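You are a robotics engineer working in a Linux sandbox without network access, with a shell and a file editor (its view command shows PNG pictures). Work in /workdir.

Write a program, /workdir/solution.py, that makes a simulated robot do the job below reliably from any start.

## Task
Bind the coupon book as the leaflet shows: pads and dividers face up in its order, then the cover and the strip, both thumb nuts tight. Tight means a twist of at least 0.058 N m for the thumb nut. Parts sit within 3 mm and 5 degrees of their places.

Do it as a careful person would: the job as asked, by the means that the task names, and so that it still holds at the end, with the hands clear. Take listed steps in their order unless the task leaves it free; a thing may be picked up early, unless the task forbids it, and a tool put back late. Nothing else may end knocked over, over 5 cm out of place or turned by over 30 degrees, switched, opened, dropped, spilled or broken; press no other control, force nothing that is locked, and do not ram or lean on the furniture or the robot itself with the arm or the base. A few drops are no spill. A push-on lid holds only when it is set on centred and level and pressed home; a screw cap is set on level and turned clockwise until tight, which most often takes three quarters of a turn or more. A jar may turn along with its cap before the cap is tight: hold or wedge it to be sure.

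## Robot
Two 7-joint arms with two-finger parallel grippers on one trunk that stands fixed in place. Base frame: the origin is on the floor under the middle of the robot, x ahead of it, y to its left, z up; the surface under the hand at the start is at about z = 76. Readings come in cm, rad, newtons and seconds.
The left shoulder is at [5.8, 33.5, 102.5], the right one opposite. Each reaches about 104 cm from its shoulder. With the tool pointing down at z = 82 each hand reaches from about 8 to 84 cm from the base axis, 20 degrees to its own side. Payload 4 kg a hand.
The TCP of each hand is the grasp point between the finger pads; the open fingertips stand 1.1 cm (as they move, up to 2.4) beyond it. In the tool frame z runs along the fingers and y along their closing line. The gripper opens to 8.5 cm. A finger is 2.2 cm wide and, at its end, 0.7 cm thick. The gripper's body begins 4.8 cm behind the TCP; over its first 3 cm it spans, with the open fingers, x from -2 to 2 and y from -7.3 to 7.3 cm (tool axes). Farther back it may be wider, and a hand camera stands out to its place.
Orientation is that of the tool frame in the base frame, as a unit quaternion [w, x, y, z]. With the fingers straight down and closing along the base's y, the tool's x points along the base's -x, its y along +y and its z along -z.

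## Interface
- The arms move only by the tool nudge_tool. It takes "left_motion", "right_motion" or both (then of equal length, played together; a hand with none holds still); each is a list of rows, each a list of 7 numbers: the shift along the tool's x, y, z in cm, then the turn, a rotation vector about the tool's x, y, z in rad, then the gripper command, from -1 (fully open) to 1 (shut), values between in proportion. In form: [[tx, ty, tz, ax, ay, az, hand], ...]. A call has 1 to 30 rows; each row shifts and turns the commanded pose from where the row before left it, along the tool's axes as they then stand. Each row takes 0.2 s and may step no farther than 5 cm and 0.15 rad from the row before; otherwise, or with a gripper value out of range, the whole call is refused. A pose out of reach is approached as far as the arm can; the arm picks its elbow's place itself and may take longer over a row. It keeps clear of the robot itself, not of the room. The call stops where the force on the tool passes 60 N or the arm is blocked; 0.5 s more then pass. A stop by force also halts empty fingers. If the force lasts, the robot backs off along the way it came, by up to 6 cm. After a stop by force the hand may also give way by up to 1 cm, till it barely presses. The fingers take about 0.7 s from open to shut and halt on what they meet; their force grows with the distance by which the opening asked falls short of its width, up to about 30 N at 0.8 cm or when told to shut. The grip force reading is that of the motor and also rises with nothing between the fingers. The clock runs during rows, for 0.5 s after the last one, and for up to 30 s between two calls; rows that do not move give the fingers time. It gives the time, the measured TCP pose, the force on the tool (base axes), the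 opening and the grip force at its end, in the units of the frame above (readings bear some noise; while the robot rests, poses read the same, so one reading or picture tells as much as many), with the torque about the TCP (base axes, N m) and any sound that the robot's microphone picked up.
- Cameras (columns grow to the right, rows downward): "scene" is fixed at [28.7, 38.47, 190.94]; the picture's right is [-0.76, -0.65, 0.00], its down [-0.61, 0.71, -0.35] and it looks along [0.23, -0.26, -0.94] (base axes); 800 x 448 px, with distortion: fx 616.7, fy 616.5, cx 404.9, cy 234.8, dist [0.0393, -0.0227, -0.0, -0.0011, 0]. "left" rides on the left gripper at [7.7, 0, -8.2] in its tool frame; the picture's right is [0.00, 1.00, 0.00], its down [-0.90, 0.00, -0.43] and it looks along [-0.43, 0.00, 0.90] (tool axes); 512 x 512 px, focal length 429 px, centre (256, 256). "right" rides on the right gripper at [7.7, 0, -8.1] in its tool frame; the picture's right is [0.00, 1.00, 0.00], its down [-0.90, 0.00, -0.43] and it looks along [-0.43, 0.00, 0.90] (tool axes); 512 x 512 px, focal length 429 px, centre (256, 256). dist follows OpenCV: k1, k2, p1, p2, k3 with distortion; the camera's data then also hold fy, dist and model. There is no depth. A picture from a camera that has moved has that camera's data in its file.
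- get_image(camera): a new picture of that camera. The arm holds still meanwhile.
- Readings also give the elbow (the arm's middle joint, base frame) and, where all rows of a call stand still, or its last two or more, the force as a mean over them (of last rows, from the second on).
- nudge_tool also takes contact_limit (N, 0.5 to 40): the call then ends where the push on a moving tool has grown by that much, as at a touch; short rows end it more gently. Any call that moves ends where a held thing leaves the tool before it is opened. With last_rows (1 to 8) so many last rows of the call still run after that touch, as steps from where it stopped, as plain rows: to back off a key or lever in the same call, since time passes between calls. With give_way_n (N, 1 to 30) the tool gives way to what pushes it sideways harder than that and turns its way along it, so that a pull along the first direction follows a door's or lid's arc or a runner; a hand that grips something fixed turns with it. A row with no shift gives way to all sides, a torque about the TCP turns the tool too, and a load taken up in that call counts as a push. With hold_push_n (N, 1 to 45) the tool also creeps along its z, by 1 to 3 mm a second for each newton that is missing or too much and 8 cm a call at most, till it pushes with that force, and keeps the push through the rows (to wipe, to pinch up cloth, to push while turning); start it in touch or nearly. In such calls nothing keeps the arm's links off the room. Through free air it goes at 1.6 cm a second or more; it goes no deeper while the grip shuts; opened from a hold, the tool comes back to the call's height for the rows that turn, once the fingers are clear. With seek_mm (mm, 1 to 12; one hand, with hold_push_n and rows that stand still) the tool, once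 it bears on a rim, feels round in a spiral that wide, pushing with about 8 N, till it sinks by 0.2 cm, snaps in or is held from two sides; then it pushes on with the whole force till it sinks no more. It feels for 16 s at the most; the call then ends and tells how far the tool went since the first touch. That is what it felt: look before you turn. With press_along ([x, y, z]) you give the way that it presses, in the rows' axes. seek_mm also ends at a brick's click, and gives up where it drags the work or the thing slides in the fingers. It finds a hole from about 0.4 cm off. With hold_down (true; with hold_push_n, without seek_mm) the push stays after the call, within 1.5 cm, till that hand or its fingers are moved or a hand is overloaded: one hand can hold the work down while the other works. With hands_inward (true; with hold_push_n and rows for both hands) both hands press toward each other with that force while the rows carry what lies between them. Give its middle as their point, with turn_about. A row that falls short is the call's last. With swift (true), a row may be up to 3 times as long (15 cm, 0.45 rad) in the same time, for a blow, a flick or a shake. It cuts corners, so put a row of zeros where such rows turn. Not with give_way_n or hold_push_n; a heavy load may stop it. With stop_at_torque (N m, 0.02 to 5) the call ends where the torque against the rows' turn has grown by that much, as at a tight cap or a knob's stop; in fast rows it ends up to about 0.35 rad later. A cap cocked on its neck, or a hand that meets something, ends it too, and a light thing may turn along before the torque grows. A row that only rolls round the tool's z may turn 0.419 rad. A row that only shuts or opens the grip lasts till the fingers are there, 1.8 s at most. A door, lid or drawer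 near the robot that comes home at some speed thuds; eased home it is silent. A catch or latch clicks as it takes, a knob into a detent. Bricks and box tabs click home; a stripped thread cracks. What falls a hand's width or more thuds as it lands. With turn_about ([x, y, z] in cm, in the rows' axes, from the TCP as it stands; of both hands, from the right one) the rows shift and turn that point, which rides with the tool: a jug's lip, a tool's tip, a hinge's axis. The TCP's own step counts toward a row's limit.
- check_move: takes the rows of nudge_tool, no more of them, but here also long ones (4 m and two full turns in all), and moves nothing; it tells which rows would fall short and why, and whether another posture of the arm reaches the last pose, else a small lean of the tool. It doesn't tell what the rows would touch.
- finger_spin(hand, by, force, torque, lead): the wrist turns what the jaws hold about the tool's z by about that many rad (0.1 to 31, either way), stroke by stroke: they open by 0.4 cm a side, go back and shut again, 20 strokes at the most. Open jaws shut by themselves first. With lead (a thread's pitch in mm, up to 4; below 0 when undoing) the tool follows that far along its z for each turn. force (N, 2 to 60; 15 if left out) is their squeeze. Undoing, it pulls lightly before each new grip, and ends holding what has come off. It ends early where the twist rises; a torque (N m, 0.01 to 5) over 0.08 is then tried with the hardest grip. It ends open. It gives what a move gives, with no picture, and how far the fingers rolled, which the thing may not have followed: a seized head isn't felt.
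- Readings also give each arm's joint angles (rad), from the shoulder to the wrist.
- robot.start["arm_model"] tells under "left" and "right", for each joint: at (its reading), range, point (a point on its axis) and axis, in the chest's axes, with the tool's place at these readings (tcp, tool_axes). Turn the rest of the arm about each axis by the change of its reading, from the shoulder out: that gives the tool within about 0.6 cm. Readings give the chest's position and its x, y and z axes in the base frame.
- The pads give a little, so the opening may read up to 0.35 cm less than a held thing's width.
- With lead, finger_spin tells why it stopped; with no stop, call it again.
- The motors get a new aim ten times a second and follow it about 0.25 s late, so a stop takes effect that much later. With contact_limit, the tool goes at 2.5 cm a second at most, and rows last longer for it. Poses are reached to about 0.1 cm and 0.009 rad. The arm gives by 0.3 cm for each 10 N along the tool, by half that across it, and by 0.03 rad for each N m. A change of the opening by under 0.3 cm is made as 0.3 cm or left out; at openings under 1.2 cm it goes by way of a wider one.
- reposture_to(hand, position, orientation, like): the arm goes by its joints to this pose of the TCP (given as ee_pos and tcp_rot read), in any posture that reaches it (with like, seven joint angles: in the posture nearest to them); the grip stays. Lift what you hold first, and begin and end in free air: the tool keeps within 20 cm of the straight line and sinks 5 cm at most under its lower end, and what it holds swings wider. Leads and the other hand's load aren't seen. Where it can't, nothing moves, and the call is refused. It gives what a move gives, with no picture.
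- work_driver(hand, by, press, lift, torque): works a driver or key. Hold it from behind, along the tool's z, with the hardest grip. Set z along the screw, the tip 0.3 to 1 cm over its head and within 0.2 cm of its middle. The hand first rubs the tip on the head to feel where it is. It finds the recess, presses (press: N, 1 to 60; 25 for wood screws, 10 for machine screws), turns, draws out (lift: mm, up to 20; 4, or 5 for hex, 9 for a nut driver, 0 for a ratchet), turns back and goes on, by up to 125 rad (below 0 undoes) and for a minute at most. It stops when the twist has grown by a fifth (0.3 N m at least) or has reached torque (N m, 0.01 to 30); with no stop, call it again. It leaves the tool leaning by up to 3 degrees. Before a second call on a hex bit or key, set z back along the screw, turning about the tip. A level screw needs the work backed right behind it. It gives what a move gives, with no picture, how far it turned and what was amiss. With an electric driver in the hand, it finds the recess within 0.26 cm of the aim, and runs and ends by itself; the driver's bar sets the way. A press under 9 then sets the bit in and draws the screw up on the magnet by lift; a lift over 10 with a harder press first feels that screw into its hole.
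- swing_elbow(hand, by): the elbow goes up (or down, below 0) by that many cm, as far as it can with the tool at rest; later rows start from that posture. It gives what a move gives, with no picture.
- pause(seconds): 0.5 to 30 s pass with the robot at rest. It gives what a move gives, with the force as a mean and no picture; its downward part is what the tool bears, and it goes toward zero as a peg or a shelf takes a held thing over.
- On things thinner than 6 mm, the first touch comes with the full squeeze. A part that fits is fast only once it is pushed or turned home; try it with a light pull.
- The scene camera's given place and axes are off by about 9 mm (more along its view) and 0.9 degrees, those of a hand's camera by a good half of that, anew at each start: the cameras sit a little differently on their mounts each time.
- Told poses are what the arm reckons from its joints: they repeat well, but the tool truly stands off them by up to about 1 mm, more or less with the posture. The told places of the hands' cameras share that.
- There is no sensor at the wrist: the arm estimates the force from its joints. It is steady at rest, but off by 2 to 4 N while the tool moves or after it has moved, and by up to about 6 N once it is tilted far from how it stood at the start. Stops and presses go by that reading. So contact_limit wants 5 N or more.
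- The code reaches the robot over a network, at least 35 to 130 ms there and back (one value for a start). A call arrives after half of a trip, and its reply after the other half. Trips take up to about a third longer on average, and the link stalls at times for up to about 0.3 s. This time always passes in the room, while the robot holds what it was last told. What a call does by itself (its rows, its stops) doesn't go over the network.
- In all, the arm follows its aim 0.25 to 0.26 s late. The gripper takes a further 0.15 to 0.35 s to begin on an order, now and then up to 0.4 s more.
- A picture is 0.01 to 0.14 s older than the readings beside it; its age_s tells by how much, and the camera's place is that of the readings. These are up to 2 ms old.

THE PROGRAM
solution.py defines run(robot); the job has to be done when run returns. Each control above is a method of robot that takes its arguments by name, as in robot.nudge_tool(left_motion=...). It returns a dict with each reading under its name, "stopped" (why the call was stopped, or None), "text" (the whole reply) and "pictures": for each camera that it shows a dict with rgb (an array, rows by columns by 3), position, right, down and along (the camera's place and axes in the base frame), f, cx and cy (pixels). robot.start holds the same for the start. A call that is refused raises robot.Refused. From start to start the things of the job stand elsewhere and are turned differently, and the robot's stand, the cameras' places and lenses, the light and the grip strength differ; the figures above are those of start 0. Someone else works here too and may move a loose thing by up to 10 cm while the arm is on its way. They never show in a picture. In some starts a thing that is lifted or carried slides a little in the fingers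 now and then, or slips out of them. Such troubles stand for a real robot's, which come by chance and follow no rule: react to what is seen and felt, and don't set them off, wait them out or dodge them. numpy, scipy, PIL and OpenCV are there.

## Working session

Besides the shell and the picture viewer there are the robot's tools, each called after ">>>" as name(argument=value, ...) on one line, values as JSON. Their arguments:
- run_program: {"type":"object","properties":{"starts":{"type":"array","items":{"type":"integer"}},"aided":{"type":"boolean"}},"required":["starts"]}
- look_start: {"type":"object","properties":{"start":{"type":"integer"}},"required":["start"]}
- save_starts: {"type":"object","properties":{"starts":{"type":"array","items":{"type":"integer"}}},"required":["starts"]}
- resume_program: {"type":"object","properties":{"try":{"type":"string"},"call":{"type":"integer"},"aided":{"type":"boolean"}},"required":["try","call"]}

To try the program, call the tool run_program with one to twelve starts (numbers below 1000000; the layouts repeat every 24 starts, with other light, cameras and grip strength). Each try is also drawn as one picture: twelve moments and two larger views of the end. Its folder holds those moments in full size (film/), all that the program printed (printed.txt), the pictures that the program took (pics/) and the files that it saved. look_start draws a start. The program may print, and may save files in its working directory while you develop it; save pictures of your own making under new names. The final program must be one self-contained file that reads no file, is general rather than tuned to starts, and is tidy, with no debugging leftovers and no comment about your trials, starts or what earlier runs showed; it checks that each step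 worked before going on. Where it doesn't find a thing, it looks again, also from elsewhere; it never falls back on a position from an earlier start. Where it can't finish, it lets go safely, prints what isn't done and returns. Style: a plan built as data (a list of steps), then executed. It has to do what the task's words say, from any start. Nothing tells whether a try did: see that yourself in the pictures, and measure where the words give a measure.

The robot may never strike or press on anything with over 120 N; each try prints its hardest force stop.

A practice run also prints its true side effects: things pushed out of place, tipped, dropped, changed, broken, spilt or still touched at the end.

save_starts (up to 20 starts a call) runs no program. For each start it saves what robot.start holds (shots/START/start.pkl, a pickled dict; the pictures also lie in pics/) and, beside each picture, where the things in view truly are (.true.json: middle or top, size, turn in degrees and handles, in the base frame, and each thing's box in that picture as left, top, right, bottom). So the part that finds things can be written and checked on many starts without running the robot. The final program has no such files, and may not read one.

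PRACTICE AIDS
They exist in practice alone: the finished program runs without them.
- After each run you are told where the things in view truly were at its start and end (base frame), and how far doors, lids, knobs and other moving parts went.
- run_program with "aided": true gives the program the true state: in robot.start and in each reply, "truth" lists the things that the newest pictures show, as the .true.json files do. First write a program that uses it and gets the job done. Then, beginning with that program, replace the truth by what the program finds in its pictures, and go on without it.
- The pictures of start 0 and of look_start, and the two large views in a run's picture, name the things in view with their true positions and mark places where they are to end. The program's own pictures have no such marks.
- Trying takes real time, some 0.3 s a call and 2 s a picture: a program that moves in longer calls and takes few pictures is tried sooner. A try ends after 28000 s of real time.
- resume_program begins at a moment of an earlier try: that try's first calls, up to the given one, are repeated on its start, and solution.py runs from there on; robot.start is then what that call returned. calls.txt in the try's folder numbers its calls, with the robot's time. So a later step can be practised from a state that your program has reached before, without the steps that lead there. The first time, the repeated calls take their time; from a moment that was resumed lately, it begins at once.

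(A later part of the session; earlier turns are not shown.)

```bash
cd /workdir; cat src/c_vision.py
```

```text
# ---------------------------------------------------------------- pictures

def camera_pose(picture):
    axes = np.transpose([picture["right"], picture["down"], picture["along"]])
    return pose(Rotation.from_matrix(axes).as_matrix(), picture["position"])


def sample(image, pixels):
    """The image's values at these places, of any shape that ends in (column, row)."""
    flat = np.asarray(pixels, "f4").reshape(-1, 2)
    padded = np.vstack([flat, np.zeros((-len(flat) % 512, 2), "f4")]).reshape(-1, 512, 2)
    values = cv2.remap(image, padded, None, cv2.INTER_LINEAR, borderMode=cv2.BORDER_REPLICATE)
    return values.reshape(-1, *image.shape[2:])[:len(flat)].reshape(*np.shape(pixels)[:-1], *image.shape[2:])


class View:
    """A picture with its camera's place and a mask of what the hand leaves in sight."""

    def __init__(self, picture, arm=None):
        self.arm = arm
        self.image = cv2.GaussianBlur(picture["rgb"].astype("f4"), (0, 0), 0.7)
        self.told = camera_pose(picture)
        self.focal = np.array([picture["f"], picture.get("fy", picture["f"])])
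        self.centre = np.array([picture["cx"], picture["cy"]]) - 0.5
        self.bend = np.asarray(picture.get("dist", np.zeros(5)), float)
        self.clear = np.zeros(self.image.shape[:2], "u1")
        self.clear[3:-3, 3:-3] = 1
        self.grey = np.ones(3)
        if arm:
            self.tool = pose(self.told[:3, :3] @ arm.mount[:3, :3].T, arm.read("ee_pos"))
            for solid in finger_solids(arm.read("width")):
                self.hide(apply(self.tool, solid), 4 if arm.calibrated else 16)

    @property
    def camera(self):
        return self.tool @ self.arm.mount @ self.arm.mount_error if self.arm else self.told

    def project(self, points, camera=None):
        local = apply(invert(self.camera if camera is None else camera), points)
        flat = np.clip(local[..., :2] / np.maximum(local[..., 2:], 0.5), -3, 3)
        if self.bend.any():
            square = np.minimum((flat ** 2).sum(-1, keepdims=True), 1)
            flat = flat * (1 + self.bend[0] * square + self.bend[1] * square ** 2)
        return flat * self.focal + self.centre

    def hide(self, points, margin):
        """Masks what a convex solid covers."""
        hull = cv2.convexHull(np.round(self.project(points)).astype("i4"))
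        cv2.fillConvexPoly(self.clear, hull, 0)
        cv2.polylines(self.clear, [hull], True, 0, 2 * margin)

    def sees(self, pixels):
        size = np.array(self.clear.shape[::-1]) - 1
        index = np.clip(np.round(pixels), 0, size).astype(int)
        return self.clear[index[..., 1], index[..., 0]] > 0

    def colours(self, points):
        """The colours of those of the points that are in sight."""
        pixels = self.project(points)
        return sample(self.image, pixels)[self.sees(pixels)]

    def balance(self, board):
        """Takes the board's colour in this picture as grey."""
        colours = self.colours(apply(board, grid(map_axis(BOARD_LENGTH, 1), map_axis(BOARD_WIDTH, 1), (0,)))) + 1
        greys = colours[(colours.min(1) > 0.7 * colours.max(1)) & (colours.max(1) < 245)]
        if len(greys) > 20:
            self.grey = np.median(greys / greys.mean(1, keepdims=True), 0)

    def tint(self, points):
        """The points' colour, whatever the light, leaving out glare if it can; None if they are out of sight."""
        colours = self.colours(points) + 1
        if len(colours) < len(points) / 3:
            return None
        dull = colours[colours.max(1) < 245]
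        colour = np.median(dull if len(dull) > len(colours) / 6 else colours, 0) / self.grey
        return colour / colour.max()

    def from_above(self, frame, length, width, step):
        """The picture laid on the frame's xy plane, centred on its origin, and where that is valid."""
        xs, ys = np.meshgrid(map_axis(length, step), map_axis(width, step))
        pixels = self.project(apply(frame, np.dstack([xs, ys, 0 * xs])))
        blur = step * self.focal[0] / abs(self.camera[2, 3] - frame[2, 3]) / 3
        return sample(cv2.GaussianBlur(self.image, (0, 0), max(blur, 0.1)), pixels), self.sees(pixels)


def map_axis(size, step):
    return np.arange(-round(size / 2 / step), round(size / 2 / step) + 1) * step


def finger_solids(opening):
    sections = finger_sections(opening)
    return [np.vstack([grid((-thick, thick), (side * inner, side * outer), (z,))
                       for z, thick, inner, outer in sections[k:k + 2]])
            for side in (-1, 1) for k in range(len(sections) - 1)]


# ---------------------------------------------------------------- fitting edges
# A shape is a function of the eye's place in the thing's frame. It returns one row for each point on an
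# edge seen from there: the point, the edge's direction and a weight.

def segment(a, b, count):
    a, b = np.array(a, float), np.array(b, float)
    along = (np.arange(count)[:, None] + 1) / (count + 1)
    return np.c_[a + along * (b - a), np.tile(unit(b - a), (count, 1)), np.ones(count)]


def arc(centre, radius, middle, half, count, weight=1.0):
    angles = middle + half * (2 * (np.arange(count) + 0.5) / count - 1)
    cos, sin = np.cos(angles), np.sin(angles)
    return np.c_[centre + radius * np.c_[cos, sin, 0 * cos], -sin, cos, 0 * cos, np.full(count, weight)]


def rim(part, eye, near=True, far=True):
    """The silhouette of a flat part: lower edges on the sides that face the eye, upper ones on the others."""
    corners = np.array([(-1, -1), (1, -1), (1, 1), (-1, 1)]) * (part.length / 2, part.width / 2)
    edges = [np.zeros((0, 7))]
    for a, b in zip(corners, np.roll(corners, -1, 0)):
        facing = (eye[:2] - a) @ (b[1] - a[1], a[0] - b[0]) > 0
        if near if facing else far:
            z = 0 if facing == (eye[2] > 0) else part.thick
            edges.append(segment((*a, z), (*b, z), int(8 + 2 * np.linalg.norm(b - a))))
    return np.vstack(edges)


def holes(part, eye):
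    z = part.thick * (eye[2] > 0)
    return np.vstack([arc(np.array([x, part.hole_y, z]), HOLE_RADIUS, 0, np.pi, 12, 0.6) for x in (-HOLE_X, HOLE_X)])


def flanks(foot, radius, height, eye, count):
    """The two sides of an upright cylinder."""
    sides = [foot + side * radius * unit(np.cross(UP, eye - foot)) for side in (-1, 1)]
    return np.vstack([segment(side, side + height * UP, count) for side in sides])


def moved(edges, x=0.0, y=0.0, z=0.0, weight=1.0):
    return (edges + (x, y, z, 0, 0, 0, 0)) * (1, 1, 1, 1, 1, 1, weight)


def outline(part, eye, near=True):
    """A flat part's clearest edges: its rim, but for the dark cover those of its light panel."""
    if not part.spine:
        return rim(part, eye, near)
    return moved(rim(replace(PANEL, thick=0), eye), 0, PANEL_Y, PANEL.thick)


def part_shape(part):
    if part is BACK:
        return book_shape([])
    return lambda eye: np.vstack([outline(part, eye), holes(part, eye)])


def stack_height(layers):
    return BACK.thick + sum(part.thick for part in layers)


def book_shape(layers):
    """The back cover with its posts and the top of what lies on it; the higher the stack, the more its top counts."""
    def shape(eye):
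        top, complete = stack_height(layers), STRIP in layers
        edges = [moved(rim(BACK, eye, far=not layers), weight=0.3 if COVER in layers else 1)]
        edges += [flanks(np.array([side * HOLE_X, BACK.hole_y, top + 0.1]), POST_RADIUS, POST_HEIGHT - top - 0.3, eye, 12)
                  for side in SIDES if not complete]
        for index in range(len(layers))[-2 if complete else -1:]:
            part = layers[index]
            origin = np.array([0, BACK.hole_y - part.hole_y, stack_height(layers[:index])])
            lines = outline(part, eye - origin, near=part is STRIP)
            under_strip = (lines[:, 1] > BACK.hole_y - STRIP.width / 2) & (complete and part is not STRIP)
            edges.append(moved(lines[~under_strip], *origin, weight=0.8 if COVER in layers else 0.4))
        return np.vstack(edges)
    return shape


def nut_shape(eye):
    front = np.arctan2(eye[1], eye[0])
    return np.vstack([arc(np.zeros(3), NUT_RADIUS, front, np.pi / 2, 14),
                      flanks(np.zeros(3), NUT_RADIUS, NUT_SHOULDER, eye, 3),
                      arc(NUT_SHOULDER * UP, NUT_RADIUS, front + np.pi, np.pi / 2, 14, 0.5),
                      arc(NUT_HEIGHT * UP, NUT_TOP_RADIUS, 0, np.pi, 20)])


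def nearest_edges(view, pixels, normals, reach):
    """How far along each normal the most telling edge lies, and its contrast; mere shading counts for less."""
    offsets = np.arange(-np.ceil(reach) - 1, np.ceil(reach) + 1.1, 0.5)
    line = pixels[:, None] + offsets[:, None] * normals[:, None]
    sideways = (normals[:, ::-1] * (1, -1))[:, None]
    profile = sum(sample(view.image, line + k * sideways) for k in (-1, 0, 1)) / 3 + 6
    change, shade = profile[:, 3:] - profile[:, :-3], unit(profile[:, 3:] + profile[:, :-3])
    strength = np.sqrt(np.maximum((change ** 2).sum(2) - 0.88 * (change * shade).sum(2) ** 2, 0))
    strength /= profile.mean((1, 2))[:, None]
    offsets = offsets[:-3] + 0.75
    before, here, after = strength[:, :-2], strength[:, 1:-1], strength[:, 2:]
    merit = np.sqrt(here) * (here >= before) * (here > after) * np.exp(-0.7 * (offsets[1:-1] / reach) ** 2)
    rows, best = np.arange(len(pixels)), merit.argmax(1)
    a, b, c = before[rows, best], here[rows, best], after[rows, best]
    fine = np.clip(0.25 * (a - c) / np.minimum(a - 2 * b + c, -1e-6), -0.25, 0.25)
    return offsets[1:-1][best] + fine, b * (merit[rows, best] > 0)


class Match:
    """A shape's points in one view, each paired with the edge found near it."""

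    def __init__(self, view, shape, placed, reach):
        self.view = view
        eye = apply(invert(placed), view.camera[:3, 3])
        edges = shape(eye)
        pixels = view.project(apply(placed, edges[:, :3]))
        along = view.project(apply(placed, edges[:, :3] + 0.01 * edges[:, 3:6])) - pixels
        normals = unit(along + 1e-9)[:, ::-1] * (1, -1)
        seen = view.sees(pixels) & (np.linalg.norm(along, axis=1) > 0.002 * view.focal[0] / np.linalg.norm(eye))
        self.points, self.normals, self.weights = edges[seen, :3], normals[seen], edges[seen, 6]
        self.in_sight = self.weights.sum() / edges[:, 6].sum()
        self.reach = max(2.5, reach * view.focal[0] / np.linalg.norm(eye))
        self.offsets, contrast = np.zeros(0), np.zeros(0)
        if seen.any():
            self.offsets, contrast = nearest_edges(view, pixels[seen], self.normals, self.reach)
        self.targets = pixels[seen] + self.offsets[:, None] * self.normals
        self.trust = np.clip((contrast - 0.015) / 0.04, 0, 1)

    def misses(self, placed, camera=None):
        pixels = self.view.project(apply(placed, self.points), camera)
        return ((pixels - self.targets) * self.normals).sum(1) * self.weights * self.trust / max(0.5, self.reach / 6)


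@dataclass
class Fit:
    pose: np.ndarray
    support: float
    in_sight: float

    def good(self, support=0.6, in_sight=0.5):
        return self.support >= support and self.in_sight >= in_sight


FLAT = (2, 2, 0.5, 1e-4, 1e-4, 0.3)
ON_BOARD = (2, 2, 0.01, 1e-4, 1e-4, 0.3)
SETTLED = (2, 2, 0.03, 0.003, 0.003, 0.3)
FREE = (2, 2, 2, 0.2, 0.2, 0.3)
UPRIGHT = (2, 2, 0.02, 1e-4, 1e-4, 1e-4)
ON_POST = (0.02, 0.02, 0.5, 1e-4, 1e-4, 1e-4)
MOUNT_LEEWAY = (0.6, 0.6, 0.6, 0.015, 0.015, 0.015)
WIDE, NARROW = (0.9, 0.6, 0.35, 0.2, 0.1, 0.06), (0.3, 0.15, 0.08, 0.05)


def judge(shape, placed, views):
    """How much of the shape is in sight, and how much of that lies on edges."""
    matches = [Match(view, shape, placed, 0) for view in views]
    agreed = sum((m.weights * m.trust * (np.abs(m.offsets) < 1.3)).sum() for m in matches)
    return Fit(placed, agreed / max(sum(m.weights.sum() for m in matches), 1e-6), max(m.in_sight for m in matches))


def fit(shape, start, views, leeway, reaches=WIDE):
    """Moves the shape from its start onto the edges in the views."""
    placed, change = start, np.zeros(6)
    for reach in reaches:
        matches = [Match(view, shape, placed, reach) for view in views]
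        if sum(len(m.points) for m in matches) < 8:
            break
        change = gauss_newton(lambda x: np.concatenate([m.misses(start @ twist(x)) for m in matches]), change, leeway)
        placed = start @ twist(change)
    return judge(shape, placed, views)


def gauss_newton(misses, x, leeway):
    """Robust least squares; leeway tells how far from zero each unknown is likely to lie."""
    prior = 1 / np.square(leeway)
    for _ in range(4):
        now = misses(x)
        jacobian = np.transpose([(misses(x + 1e-5 * axis) - now) / 1e-5 for axis in np.eye(len(x))])
        weighted = jacobian.T / (1 + now ** 2)
        x = x - np.linalg.solve(weighted @ jacobian + np.diag(prior), weighted @ now + prior * x)
    return x


# ---------------------------------------------------------------- finding things

def slid(image, dx, dy):
    """The image as read dx columns and dy rows further on."""
    return cv2.warpAffine(image, np.float32([[1, 0, -dx], [0, 1, -dy]]), image.shape[1::-1])


def find_rectangles(view, frame, length, width, part, yaws, step=0.2, least=0.45):
    """Level poses, best first, at which edges in the frame's plane form the part's outline."""
    image, valid = view.from_above(frame, length, width, step)
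    if not valid.any():
        return []
    logs = np.log(image + 12)
    features = (logs - 0.5 * logs.mean(2, keepdims=True)).astype("f4")
    valid = cv2.erode(valid.astype("u1"), np.ones((3, 3)))[..., None]
    rows, columns = np.nonzero(valid[..., 0])
    slopes = [cv2.Sobel(features, -1, *order, scale=0.25) * valid for order in ((1, 0), (0, 1))]
    middle = (np.array(valid.shape[1::-1]) - 1) / 2
    found = []
    for yaw in yaws if len(rows) else ():
        spin = turn("z", yaw)[:2, :2]
        spread = (np.c_[columns, rows][::7] - middle) @ spin
        low = spread.min(0) - 2
        to_map, size = np.c_[spin, spin @ low + middle], tuple((spread.max(0) + 3 - low).astype(int).tolist())
        dx, dy = (cv2.warpAffine(spin[0, k] * slopes[0] + spin[1, k] * slopes[1], to_map, size,
                                 flags=cv2.INTER_LINEAR | cv2.WARP_INVERSE_MAP) for k in (0, 1))
        dx, dy = (np.linalg.norm(cv2.blur(d, box), axis=2) for d, box in ((dx, (1, 5)), (dy, (5, 1))))
        ends = cv2.blur(cv2.dilate(np.clip((dx - dy) / 0.12, 0, 1), np.ones((1, 3))), (1, int(part.width / step) - 1))
        sides = cv2.blur(cv2.dilate(np.clip((dy - dx) / 0.12, 0, 1), np.ones((3, 1))), (int(part.length / step) - 1, 1))
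        score = np.prod([slid(ends, k * part.length / 2 / step, 0) + 0.1 for k in (-1, 1)]
                        + [slid(sides, 0, k * part.width / 2 / step) + 0.1 for k in (-1, 1)], 0) ** 0.25 - 0.1
        score = cv2.GaussianBlur(score, (0, 0), 0.6)
        for row, column in zip(*np.nonzero((score > least) & (score == cv2.dilate(score, np.ones((7, 7)))))):
            found.append((score[row, column], (to_map @ (column, row, 1) - middle) * step, yaw))
    kept = []
    for score, place, yaw in sorted(found, key=lambda f: -f[0]):
        if all(np.linalg.norm(place - other) > 0.9 or abs(wrap(2 * (yaw - turned))) > 30 for other, turned in kept):
            kept.append((place, yaw))
    return [frame @ shift(*place, -part.thick) @ turn("z", yaw) for place, yaw in kept]


def likely_places(part, view, frame, radius, yaws, step):
    """Level poses within radius (along x and y) of the frame's origin at which the part's outline shows."""
    face, offset = (PANEL, PANEL_Y) if part.spine else (part, 0)
    size = part.length + 2 * radius[0], part.width + 2 * radius[1]
    found = find_rectangles(view, frame @ shift(z=part.thick), *size, face, yaws, step, 0.3)
    return [[placed @ turn("z", spin) @ shift(0, -offset) for spin in (0, 180)] for placed in found]


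def hole_contrast(part, placed, views):
    """How much the places of the holes differ from the face around them; the lesser of the two."""
    contrasts = []
    for x in (-HOLE_X, HOLE_X):
        centre, each = np.array([x, part.hole_y, part.thick]), []
        for view in views:
            inner, outer = (view.colours(apply(placed, arc(centre, radius, 0, np.pi, 12)[:, :3])) for radius in (0.17, 0.5))
            if len(inner) == len(outer) == 12:
                each.append(np.median(np.linalg.norm(np.log(inner + 12) - np.log(np.median(outer, 0) + 12), axis=1)))
        contrasts += [np.max(each)] if each else []
    return min(contrasts, default=0.0)


def holes_to_the_back(part, placed, views):
    """A plain card's pose, turned round if its holes show on the other side."""
    turned = placed @ turn("z", 180)
    plain = part in LAYERS and not part.spine and part.hole_y
    return turned if plain and hole_contrast(part, turned, views) > hole_contrast(part, placed, views) else placed


def discord(part, placed, views):
    """How far the colours at this pose are from the part's."""
    half, face = part.length / 2, part.thick
    patches = [(grid(np.linspace(-3, 3, 9), part.hole_y + np.array([-0.3, 0.3]), (face,)), part.spine or part.colour)]
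    if part is not STRIP:
        patches += [(grid(np.linspace(-2.5, half - 1, 10), np.linspace(-2, 0.7, 5), (face,)), part.colour),
                    (arc(np.array([-4.35, -0.62, face]), 0.55, 0, np.pi, 12)[:, :3], part.daisy or part.colour)]
    tints = [(view.tint(apply(placed, points)), colour) for view in views for points, colour in patches]
    squares = [((tint - colour) ** 2).sum() for tint, colour in tints if tint is not None]
    return np.sqrt(np.mean(squares)) if squares else 1.0


def find_brass_spots(view, frame, length, width):
    """Places on the frame's plane, best first, that show a brass spot of a nut's size."""
    step = 0.15
    image, valid = view.from_above(frame @ shift(z=NUT_SHOULDER), length, width, step)
    logs = np.log(image / view.grey + 12)
    brass = (np.clip(logs[..., :2].mean(2) - logs[..., 2], 0, 0.6) * valid).astype("f4")
    spots = cv2.morphologyEx(brass, cv2.MORPH_TOPHAT, np.ones((17, 17)))
    spots = cv2.GaussianBlur(spots, (0, 0), 0.45 / step) - cv2.GaussianBlur(spots, (0, 0), 1.0 / step)
    rows, columns = np.nonzero((spots > 0.025) & (spots == cv2.dilate(spots, np.ones((9, 9)))))
    order = np.argsort(-spots[rows, columns])
    return [frame @ shift(map_axis(length, step)[columns[k]], map_axis(width, step)[rows[k]]) for k in order]


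def holed_cards(view, frame, length, width):
    """The cards with two holes, of about a pad's size, that lie near the frame's plane."""
    part, shape = LAYERS[0], part_shape(LAYERS[0])
    fits = [fit(shape, holes_to_the_back(part, rough, [view]), [view], FLAT, NARROW)
            for rough in find_rectangles(view, frame, length, width, part, range(0, 180, 4), 0.25)[:14]]
    return [f.pose for f in fits if f.good(0.92) and hole_contrast(part, f.pose, [view]) > 0.25]


def find_board(views, about, reach, step):
    """The board, a light rectangle on a dark top, within reach of the pose about; and how much of its rim shows."""
    size = BOARD_LENGTH + 2 * reach[0] + 4, BOARD_WIDTH + 2 * reach[1] + 4
    rises = 0
    for view in views:
        image, valid = view.from_above(about, *size, step)
        light = np.log(image.min(2) + 12)
        usable = cv2.erode(valid.astype("u1"), np.ones((5, 5)))
        dx, dy = (cv2.GaussianBlur(cv2.Sobel(light, -1, *order, scale=0.25), (5, 5), 0) * usable
                  for order in ((1, 0), (0, 1)))
        rises = np.maximum(rises, np.clip(np.array([dx, -dx, dy, -dy]) / 0.5, 0, 1))
    ends = [slid(cv2.blur(rises[k], (1, int(BOARD_WIDTH / step))), side * BOARD_LENGTH / 2 / step, 0)
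            for k, side in ((0, -1), (1, 1))]
    sides = [slid(cv2.blur(rises[k], (int(BOARD_LENGTH / step), 1)), 0, side * BOARD_WIDTH / 2 / step)
             for k, side in ((2, -1), (3, 1))]
    xs, ys = np.meshgrid(map_axis(size[0], step), map_axis(size[1], step))
    score = sum(ends + sides) / 4 * (np.abs(xs) <= reach[0]) * (np.abs(ys) <= reach[1])
    peak = np.unravel_index(score.argmax(), score.shape)
    return about @ shift(xs[peak], ys[peak]), score[peak]


def board_around(cards, views):
    """The board on which these cards lie, or None where they say too little."""
    if len(cards) < 2:
        return None
    headings = np.array([heading(card) for card in cards])
    apart = wrap(2 * (headings[:, None] - headings)) / 2
    chief = (np.abs(apart) < 5).sum(0).argmax()
    agreed = np.abs(apart[:, chief]) < 5
    middle = np.mean([card[:2, 3] for card in cards], 0, where=agreed[:, None])
    about = shift(*middle, BOARD_TOP) @ turn("z", headings[chief] + np.median(apart[agreed, chief]))
    if about[:2, 1] @ middle < 0:
        about = about @ turn("z", 180)
    places = apply(invert(about), [card[:3, 3] for card in cards])[agreed, :2]
    about = about @ shift(*(places.max(0) + places.min(0)) / 2)
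    board, rim_seen = find_board(views, about, (BOARD_LENGTH / 2, BOARD_WIDTH / 2) - np.ptp(places, axis=0) / 2, 0.4)
    return board if agreed.sum() >= 2 and rim_seen > 0.3 else None
```

```bash
cd /workdir; cat src/d_desk.py src/e_scout.py
```

```text
# ---------------------------------------------------------------- the desk

def box(frame, low, high):
    low, high = np.array(low, float), np.array(high, float)
    return frame @ shift(*(low + high) / 2), (high - low) / 2


def part_box(part, placed, height=None):
    return box(placed, (-part.length / 2, -part.width / 2, 0),
               (part.length / 2 + part.tab, part.width / 2, height or part.thick))


def nut_box(placed):
    return box(placed, (-NUT_RADIUS, -NUT_RADIUS, 0), (NUT_RADIUS, NUT_RADIUS, NUT_HEIGHT))


def distances(points, boxes):
    """Each point's distance from the nearest box; below zero inside one."""
    frames, halves = (np.array(column) for column in zip(*boxes))
    beyond = np.abs(frames[:, :3, :3].transpose(0, 2, 1) @ (points.T - frames[:, :3, 3:])) - halves[..., None]
    return (np.sqrt((np.maximum(beyond, 0) ** 2).sum(1)) + np.minimum(beyond.max(1), 0)).min(0)


class Desk:
    """Where the things are, as last seen."""

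    def __init__(self):
        self.board = None
        self.places = {}
        self.rails = []
        self.nuts = []
        self.stacked = []
        self.nuts_on = {}
        self.lost_nut = None
        self.astray = set()

    @property
    def book(self):
        return self.places[BACK]

    def seat(self, part):
        """Where the next layer is to lie."""
        return self.book @ shift(0, BACK.hole_y - part.hole_y, stack_height(self.stacked))

    def shape(self, part):
        return book_shape(self.stacked) if part is BACK else part_shape(part)

    def face(self, part):
        """The card that shows from above where a part lies, and its height over the part's underside."""
        cards = [card for card in self.stacked if card is not STRIP]
        if part is not BACK or not cards:
            return part, 0.0
        return replace(COVER, spine=BRASS) if STRIP in self.stacked else cards[-1], stack_height(cards[:-1])

    def is_seated(self, part):
        error = invert(self.seat(part)) @ self.places[part]
        return np.abs(error[:2, 3]).max() < 0.3 and error[2, 3] < 0.35 and slope(error) < 4.5 and abs(heading(error)) < 3

    def owner(self, point, margin=0.0):
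        """The part that lies under this point, if any."""
        for part, placed in self.places.items():
            x, y, _ = apply(invert(placed), point)
            if abs(x - part.tab / 2) < (part.length + part.tab) / 2 + margin and abs(y) < part.width / 2 + margin:
                return part
        return None

    def forget_nut(self, nut):
        self.nuts, self.lost_nut = [other for other in self.nuts if other is not nut], nut

    def post(self, side, height):
        """The frame on a post's axis at this height over the board."""
        return self.book @ shift(side * HOLE_X, BACK.hole_y, height)

    def backdrop(self):
        """The room behind the board that the leaflet, leaning back, the round basket and the gift box take up."""
        edge = self.board @ shift(0, BOARD_WIDTH / 2)
        return [box(edge @ shift(0, 0.4) @ turn("x", -24.5), (-70, 0, -1), (70, 12, 29.5)),
                box(edge, (-70, 1.7, 0), (-32, 30, 8.4)), box(edge, (-32, 2.7, 0), (-27, 30, 8.4)),
                box(edge, (29.4, 2.3, 0), (70, 30, 11.9))]

    def book_boxes(self):
        """Boxes around the stack, the posts with the gap between them, and the nuts on them."""
        tab, reach = max([0] + [part.tab for part in self.stacked]), HOLE_X + POST_RADIUS
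        return [part_box(replace(BACK, tab=tab), self.book, stack_height(self.stacked)),
                box(self.post(0, 0), (-reach, -POST_RADIUS, 0), (reach, POST_RADIUS, POST_HEIGHT)),
                *[nut_box(self.post(side, height)) for side, height in self.nuts_on.items()]]

    def obstacles(self, but=None):
        """Boxes around all that stands on the desk, but for one part or nut."""
        rail = np.array([RAIL_WIDTH, BOARD_WIDTH, 0]) / 2
        return (self.backdrop() + (self.book_boxes() if BACK in self.places else [])
                + [box(frame, -rail, rail + RAIL_HEIGHT * UP) for frame in self.rails]
                + [part_box(part, placed) for part, placed in self.places.items() if part is not BACK and part is not but]
                + [nut_box(nut) for nut in self.nuts if nut is not but])


# ---------------------------------------------------------------- moving about

def clearance(tools, points, boxes):
    """For each pose of the tool, the room between its points and the boxes or the board."""
    spots = [apply(tool, points) for tool in tools]
    return np.array([min(distances(spot, boxes).min(), spot[:, 2].min() - BOARD_TOP) for spot in spots])


class Pilot:
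    """Takes the hands through free air."""

    def __init__(self, rig, desk):
        self.rig, self.desk = rig, desk

    def route(self, arm, goal, lift, stride):
        """A way to the goal that rises by lift first and comes down at the end."""
        start, change = arm.aim, arm.yaw_change(goal)
        if not lift:
            return [arm.within_reach(tool) for tool in between(start, goal, change, stride, 7)[:-1]] + [goal]
        height = min(max(start[2, 3], goal[2, 3]), min(start[2, 3], goal[2, 3]) + 8) + lift
        rises = [max(height - end[2, 3], 0) for end in (start, goal)]
        away = -0.2 * self.desk.board[:3, 1] if self.desk.board is not None else 0
        top, over = (shift(*rise * (UP + away)) @ end for rise, end in zip(rises, (start, goal)))
        tools = (between(start, top, None, stride, 7) + [top] + between(top, over, change, stride, 7) + [over]
                 + between(over, goal, None, stride, 7))
        return [arm.within_reach(tool) for tool in tools[:-1]] + [goal]

    def is_clear(self, arm, tools, opening):
        if self.desk.board is None:
            return True
        points = np.vstack([hand_points(opening), hand_points(arm.read("width")), arm.load])
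        tools = [arm.aim] + tools
        room = clearance(tools, points, self.desk.obstacles())
        travelled = np.cumsum([0] + [gap(a, b)[0] for a, b in zip(tools, tools[1:])])
        needed = np.minimum(room[0] + 0.15 * travelled, room[-1] + 0.15 * (travelled[-1] - travelled))
        return (room >= np.minimum(needed - 0.25, 1.2)).all()

    def travel(self, arm, goal, opening):
        """Follows the lowest clear route that the arm can; tells whether there was one."""
        for lift in (0, 3, 7, 13):
            tools = self.route(arm, goal, lift, 3.0 if len(arm.load) else 4.0)
            if self.is_clear(arm, self.route(arm, goal, lift, 1.5), opening) and arm.can_follow(tools):
                if arm.follow(tools, opening):
                    return True
                if self.rig.reading["stopped"]:
                    raise Trouble(f"the {arm.name} hand was stopped on its way: {self.rig.reading['stopped']}")
        return False

    def go(self, arm, goal, opening=None, alone=True):
        """Brings the hand to the goal, the other one out of its way first; tells whether it got there."""
        opening = arm.opening if opening is None else opening
        if alone:
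            self.rest(self.rig.other(arm))
        if self.travel(arm, goal, opening):
            return True
        return not len(arm.load) and self.unwind(arm) and self.travel(arm, goal, opening)

    def unwind(self, arm):
        """Takes the arm back from the desk and into its plainest posture."""
        home = arm.resting_pose()
        if not self.travel(arm, home, arm.opening):
            for share in (1, 0.7, 0.4):
                if self.travel(arm, shift(*share * (home[:3, 3] - arm.aim[:3, 3])) @ arm.aim, arm.opening):
                    break
            else:
                return False
        return arm.reposture(home)

    def rest(self, arm):
        if not (arm.is_resting() or self.travel(arm, arm.resting_pose(), arm.opening) or self.unwind(arm)):
            raise Trouble(f"the {arm.name} hand can't get out of the way")

    def viewpoints(self, arm, target, distance, yaw, tilt):
        """Poses from which the camera looks at the target, the nearest to the wished yaw and tilt first."""
        to_shoulder = unit(np.cross(UP, arm.shoulder - target))
        options = sorted(product((0, 7, 14, 21, 28, 36, 44, -8, -16, -24), (0, -25, 25, -50, 50, -90, 90, 180)),
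                         key=lambda option: abs(option[0]) + 0.5 * abs(option[1]))
        for lean, spin in options:
            tool = twist(np.r_[target, np.radians(lean) * to_shoulder]) @ turn("z", yaw + spin) @ FLIP @ turn("y", tilt)
            tool = tool @ shift(*-apply(arm.mount, (0, 0, distance)))
            if arm.reaches(tool, 1.5) and (self.desk.board is None or clearance(
                    [tool], hand_points(FULL_OPENING), self.desk.obstacles())[0] > 2):
                yield tool

    def look(self, arm):
        view = arm.look()
        if self.desk.board is not None:
            view.balance(self.desk.board)
        return view

    def look_at(self, arm, target, distance, yaw, tilt=0, alone=True):
        """A view of the target from the side yaw; a tilt of 25 degrees brings the camera straight above it."""
        for tool, _ in zip(self.viewpoints(arm, np.asarray(target, float), distance, yaw, tilt), range(3)):
            if self.go(arm, tool, FULL_OPENING, alone):
                return self.look(arm)
        raise Trouble(f"the {arm.name} hand can't get a view of the place")


# ---------------------------------------------------------------- looking for things

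class Scout:
    """Finds the board, the parts and the nuts, and keeps the desk up to date."""

    SWEEP = (-29, -13, 3, 19, 35)
    CALIBRATION = [(9, -3, 28, 75, 18), (0, 0, 19, 90, 0), (-3, -4, 22, 25, 0), (0, 0, 22, -45, 0), (2, 3, 19, 45, 12)]

    def __init__(self, rig, desk, pilot):
        self.rig, self.desk, self.pilot = rig, desk, pilot

    def find_board(self):
        pictures = self.rig.robot.start["pictures"]
        views = [View(pictures["scene"])] + [View(pictures[arm.name], arm) for arm in self.rig.arms]
        for look_again in (False, True):
            if look_again:
                views = [self.pilot.look_at(arm, arm.shoulder * (0, side, 0) + (45, 0, BOARD_TOP), 48, 0)
                         for arm in self.rig.arms for side in (0.3, 1.3)]
                self.pilot.rest(self.rig.arms[1])
                views.append(View(self.rig.robot.get_image(camera="scene")["pictures"]["scene"]))
            top = shift(50, 0, BOARD_TOP + RAIL_HEIGHT + 0.4)
            self.desk.board = board_around([card for view in views for card in holed_cards(view, top, 100, 200)], views)
            if self.desk.board is not None:
                return
        raise Trouble("the board is nowhere to be seen")

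    def watcher(self, targets):
        """The arm that has these places nearest, of those with a calibrated camera if there are any."""
        return min(self.rig.arms, key=lambda arm: (not arm.calibrated, np.linalg.norm(targets - arm.shoulder, axis=-1).max()))

    def sweep(self, spin=0):
        """Views from above, from one end of the board to the other."""
        board = self.desk.board
        targets = apply(board, [(x, 0, 0) for x in self.SWEEP])
        return [self.pilot.look_at(self.watcher(targets), target, 35, heading(board) + 180 + spin, 25) for target in targets]

    def survey(self):
        desk = self.desk
        views = self.sweep()
        desk.board = find_board(views, desk.board, (6, 6), 0.25)[0]
        self.sort_cards(views)
        if len(desk.places) < 4:
            raise Trouble("too few of the parts are in sight")
        self.calibrate(views[0].arm, views)
        self.straighten_board(views)
        for part in PARTS:
            if not self.settle(part, views) and not self.recognise(part, views, (RAIL_HEIGHT,), ON_BOARD):
                self.search(part)
        self.note_rails()
        desk.nuts = self.nuts_in(views)

    def sort_cards(self, views):
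        """Finds all that has a pad's outline and tells the cards apart by their colours."""
        sample_card, groups = LAYERS[0], []
        plane = self.desk.board @ shift(z=RAIL_HEIGHT + 0.4)
        for view in views:
            for rough in find_rectangles(view, plane, BOARD_LENGTH + 8, BOARD_WIDTH + 8, sample_card, range(0, 180, 4))[:9]:
                found = fit(lambda eye: rim(sample_card, eye), rough, [view], (2, 2, 1, 1e-4, 1e-4, 0.3), NARROW)
                if found.good(0.8, 0.75):
                    near = [group for group in groups if gap(group[0][0], found.pose)[0] < 2.5]
                    (near[0].append if near else lambda sighting: groups.append([sighting]))((found.pose, view))
        options = [[[card_pose(card, (placed, placed @ turn("z", 180)), view) for placed, view in group]
                    for group in groups] for card in CARDS]
        costs = np.array([[np.mean([cost for cost, _ in sightings]) for sightings in row] for row in options])
        for row, column in zip(*linear_sum_assignment(np.minimum(costs, 0.5).reshape(len(CARDS), -1))):
            if costs[row, column] < 0.5:
                self.desk.places[CARDS[row]] = min(options[row][column], key=lambda option: option[0])[1]

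    def straighten_board(self, views):
        edge = Part("board", BOARD_LENGTH, BOARD_WIDTH, 0.0, None)
        headings = [wrap(2 * (heading(placed) - heading(self.desk.board))) / 2 for placed in self.desk.places.values()]
        rough = find_board(views, self.desk.board @ turn("z", np.clip(np.median(headings), -4, 4)), (2, 2), 0.2)[0]
        self.desk.board = fit(lambda eye: rim(edge, eye), rough, views, (1, 1, 0.01, 1e-4, 1e-4, 0.01), NARROW).pose

    def note_rails(self):
        """A pair of rails runs across the board under each column of raised parts."""
        board, columns = self.desk.board, []
        for placed in self.desk.places.values():
            x, _, z = apply(invert(board), placed[:3, 3])
            if z > RAIL_HEIGHT / 2 and all(abs(x - other) > RAIL_GAUGE for other in columns):
                columns.append(x)
        self.desk.rails = [board @ shift(x + side * RAIL_GAUGE / 2) for x in columns for side in (-1, 1)]

    def spot(self, part, placed, views, radius, leeway):
        """The part's fit in these views, if it lies within radius of this place."""
        shape = self.desk.shape(part)
        sight = [judge(shape, placed, [view]).in_sight for view in views]
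        if max(sight) < 0.5:
            return None
        rough = likely_places(part, views[np.argmax(sight)], placed, (radius, radius), (-3, 0, 3), 0.15)
        views = [view for view, share in zip(views, sight) if share > 0.3]
        fits = [fit(shape, start, views, leeway, NARROW) for start in [placed] + [pair[0] for pair in rough[:3]]]
        best = max(fits, key=lambda found: found.support)
        return best if best.good(0.62) and gap(best.pose, placed)[0] < radius else None

    def settle(self, part, views):
        """Puts a part that was seen roughly on the board or on the rails, whichever fits; tells whether one does."""
        rough = self.desk.places.pop(part, None)
        fits = [self.spot(part, shift(z=BOARD_TOP + height - rough[2, 3]) @ level(rough), views, 2.5, ON_BOARD)
                for height in (0, RAIL_HEIGHT) if rough is not None]
        if any(fits):
            self.desk.places[part] = holes_to_the_back(part, max(filter(None, fits), key=lambda found: found.support).pose, views)
        return any(fits)

    def calibrate(self, arm, views=()):
        """Finds how the hand's camera really sits, from views of the same parts from several sides."""
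        desk = self.desk
        middle = desk.places.get(BACK, desk.board)
        middle = desk.board @ shift(*apply(invert(desk.board), middle[:3, 3]))
        ahead = bearing(middle[:3, 3] - arm.shoulder)
        views = [*views] + [self.pilot.look_at(arm, apply(middle, (x, y, 0)), distance, ahead + spin, tilt)
                            for x, y, distance, spin, tilt in self.CALIBRATION]
        self.adjust(arm, views, 2.5, 0.6)
        for part in list(desk.places):
            rough = desk.places[part]
            if not self.rig.other(arm).calibrated and not self.settle(part, views):
                desk.places[part] = rough
        self.adjust(arm, views, 0.8, 0.05)
        arm.calibrated = True

    def adjust(self, arm, views, radius, height_leeway):
        """Fits the camera's mount and the parts' places to all views at once."""
        desk = self.desk
        fits = [(part, view, self.spot(part, placed, [view], radius, FLAT)) for view in views for part, placed in desk.places.items()]
        matches = [(part, Match(view, desk.shape(part), found.pose, 0)) for part, view, found in fits if found and found.good(0.7)]
        if len({id(match.view) for _, match in matches}) < 4:
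            raise Trouble(f"the {arm.name} camera sees too little to be calibrated")
        parts = list(dict.fromkeys(part for part, _ in matches))
        heights = {part: shift(z=nearest_rest(desk.places[part][2, 3]) - desk.places[part][2, 3]) for part in parts}

        def places(x):
            return {part: heights[part] @ desk.places[part] @ twist(six) for part, six in zip(parts, x[6:].reshape(-1, 6))}

        def misses(x):
            placed, mount = places(x), arm.mount @ twist(x[:6])
            return np.concatenate([match.misses(placed[part], match.view.tool @ mount) for part, match in matches])

        leeway = np.r_[MOUNT_LEEWAY, np.tile((2, 2, height_leeway, 1e-4, 1e-4, 0.1), len(parts))]
        x = np.zeros(len(leeway))
        for scale in (30, 8, 2, 1):
            x = gauss_newton(lambda x: misses(x) / scale, x, leeway)
        if np.median(np.abs(misses(x))) > 1.2:
            raise Trouble(f"the {arm.name} camera's views don't agree")
        arm.mount_error = twist(x[:6])
        if not self.rig.other(arm).calibrated:
            desk.places.update(places(x))

    def recognise(self, part, views, heights, leeway):
        """Finds the part wherever it lies in these views, at about one of these heights; tells whether it did."""
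        desk, shape, fits = self.desk, self.desk.shape(part), []
        face, rise = desk.face(part)
        for view, height in product(views, heights):
            reach = BOARD_LENGTH / 2, BOARD_WIDTH / 2 + 4
            for pair in likely_places(face, view, desk.board @ shift(z=height + rise), reach, range(0, 180, 4), 0.25)[:10]:
                cost, placed = card_pose(face, pair, view)
                if cost < 0.5:
                    fits.append(fit(shape, placed @ shift(z=-rise), views, leeway, WIDE))
        others = [(other, placed) for other, placed in desk.places.items() if other is not part and other is not BACK]
        rated = []
        for found in (found for found in fits if found.good(0.6, 0.6)):
            shown = found.pose @ shift(z=rise)
            off = discord(face, shown, views)
            if not any(gap(shown, placed)[0] < 1.5 and discord(other, shown, views) < off for other, placed in others):
                rated.append((found.support - off, found.pose))
        merit, placed = max(rated, key=lambda pair: pair[0], default=(0, None))
        if merit > 0.42:
            desk.places[part] = holes_to_the_back(part, placed, views)
        return merit > 0.42

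    def glances(self, last):
        """Pairs of views from two sides: round the last place of a thing first, then all over the board."""
        board = self.desk.board
        spots = [(*apply(invert(board), last[:3, 3])[:2], 0)] if last is not None else []
        for target in apply(board, spots + [(x, 0, 0) for x in sorted(self.SWEEP, key=abs)]):
            arm = self.watcher(target)
            ahead = bearing(target - arm.shoulder)
            yield [self.pilot.look_at(arm, target, distance, ahead + spin, tilt) for distance, spin, tilt in ((33, 80, 25), (27, 10, 0))]

    def search(self, part):
        desk = self.desk
        top = stack_height(desk.stacked)
        heights = (0,) if part is BACK else (0, RAIL_HEIGHT, 1.6, (top + POST_HEIGHT) / 2, top)
        for views in self.glances(desk.places.get(part)):
            if self.recognise(part, views, heights, ON_BOARD if part is BACK else FREE):
                desk.astray.discard(part)
                if BACK in desk.places:
                    self.follow_book(views)
                return
        raise Trouble(f"the {part.name} is nowhere to be seen")

    def follow_book(self, views):
        """Fits the book anew; tells whether it is still about where it was."""
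        shape, book = self.desk.shape(BACK), self.desk.book
        found = fit(shape, book, views, ON_BOARD, NARROW)
        if found.support < 0.8:
            steps = (0, 0.6, -0.6, 1.2, -1.2)
            rough = [fit(shape, book @ shift(x, y), views, ON_BOARD, WIDE[1:]) for x, y in product(steps, steps)]
            best = max(rough, key=lambda other: other.support * (other.in_sight > 0.35))
            found = best if best.support > found.support + 0.08 else found
        if found.good(0.6, 0.35):
            self.desk.places[BACK] = found.pose
        return found.good(0.6, 0.35)

    def nuts_in(self, views):
        """The loose nuts that stand in these views, the surest first."""
        desk, spots, nuts = self.desk, [], []
        for view in views:
            found = find_brass_spots(view, desk.board, BOARD_LENGTH, BOARD_WIDTH)
            spots += [(spot, view) for spot in found if desk.owner(spot[:3, 3], 0.4) is None][:6]
            if STRIP in desk.stacked:
                panel = desk.book @ shift(0, PANEL_Y - 0.3, stack_height(desk.stacked[:-1]))
                found = find_brass_spots(view, panel, PANEL.length + 4, PANEL.width + 4)
                spots += [(spot, view) for spot in found if abs((invert(panel) @ spot)[1, 3]) < PANEL.width / 2][:2]
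        wanted = len(SIDES) - len(desk.nuts_on)
        for aside in ((0, 0), (0.6, 0), (-0.6, 0), (0, 0.6), (0, -0.6)):
            fits = [fit(nut_shape, spot @ shift(*aside), [view], UPRIGHT, NARROW) for spot, view in spots]
            fits = [fit(nut_shape, found.pose, views, UPRIGHT, NARROW[1:]) for found in fits if found.good(0.5)]
            for found in sorted(fits, key=lambda found: -found.support):
                if found.good(0.65) and all(gap(found.pose, nut)[0] > NUT_RADIUS for nut in nuts):
                    nuts.append(found.pose)
            if len(nuts) >= wanted:
                break
        return nuts[:wanted]

    def nut_on_post(self, side, view):
        """The height of the foot of a nut that sits on this post, or None."""
        top = stack_height(self.desk.stacked)
        fits = [fit(nut_shape, self.desk.post(side, height), [view], ON_POST, NARROW[1:]) for height in (top, NUT_ENTRY)]
        best = max(fits, key=lambda found: found.support)
        height = best.pose[2, 3] - BOARD_TOP
        return height if best.good(0.5, 0.4) and top - 0.3 < height < NUT_ENTRY + 0.25 else None

    def search_nut(self):
        for views in self.glances(self.desk.lost_nut):
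            found = self.nuts_in(views)
            if found:
                self.desk.nuts = found + [nut for nut in self.desk.nuts if all(gap(nut, new)[0] > NUT_RADIUS for new in found)]
                return
        raise Trouble("a thumb nut is nowhere to be seen")


def nearest_rest(height):
    """The board's top or the rails', whichever is nearer."""
    return BOARD_TOP + RAIL_HEIGHT * (height > BOARD_TOP + RAIL_HEIGHT / 2)


def card_pose(part, options, view):
    """Of the ways round that the part may lie in an outline, the one that fits best, and how badly it does."""
    def cost(placed):
        evidence = judge(part_shape(part), placed, [view]).support if part is BACK else hole_contrast(part, placed, [view])
        return discord(part, placed, [view]) + 0.2 * (1 - min(evidence, 1))
    return min(((cost(placed), placed) for placed in options), key=lambda option: option[0])
```

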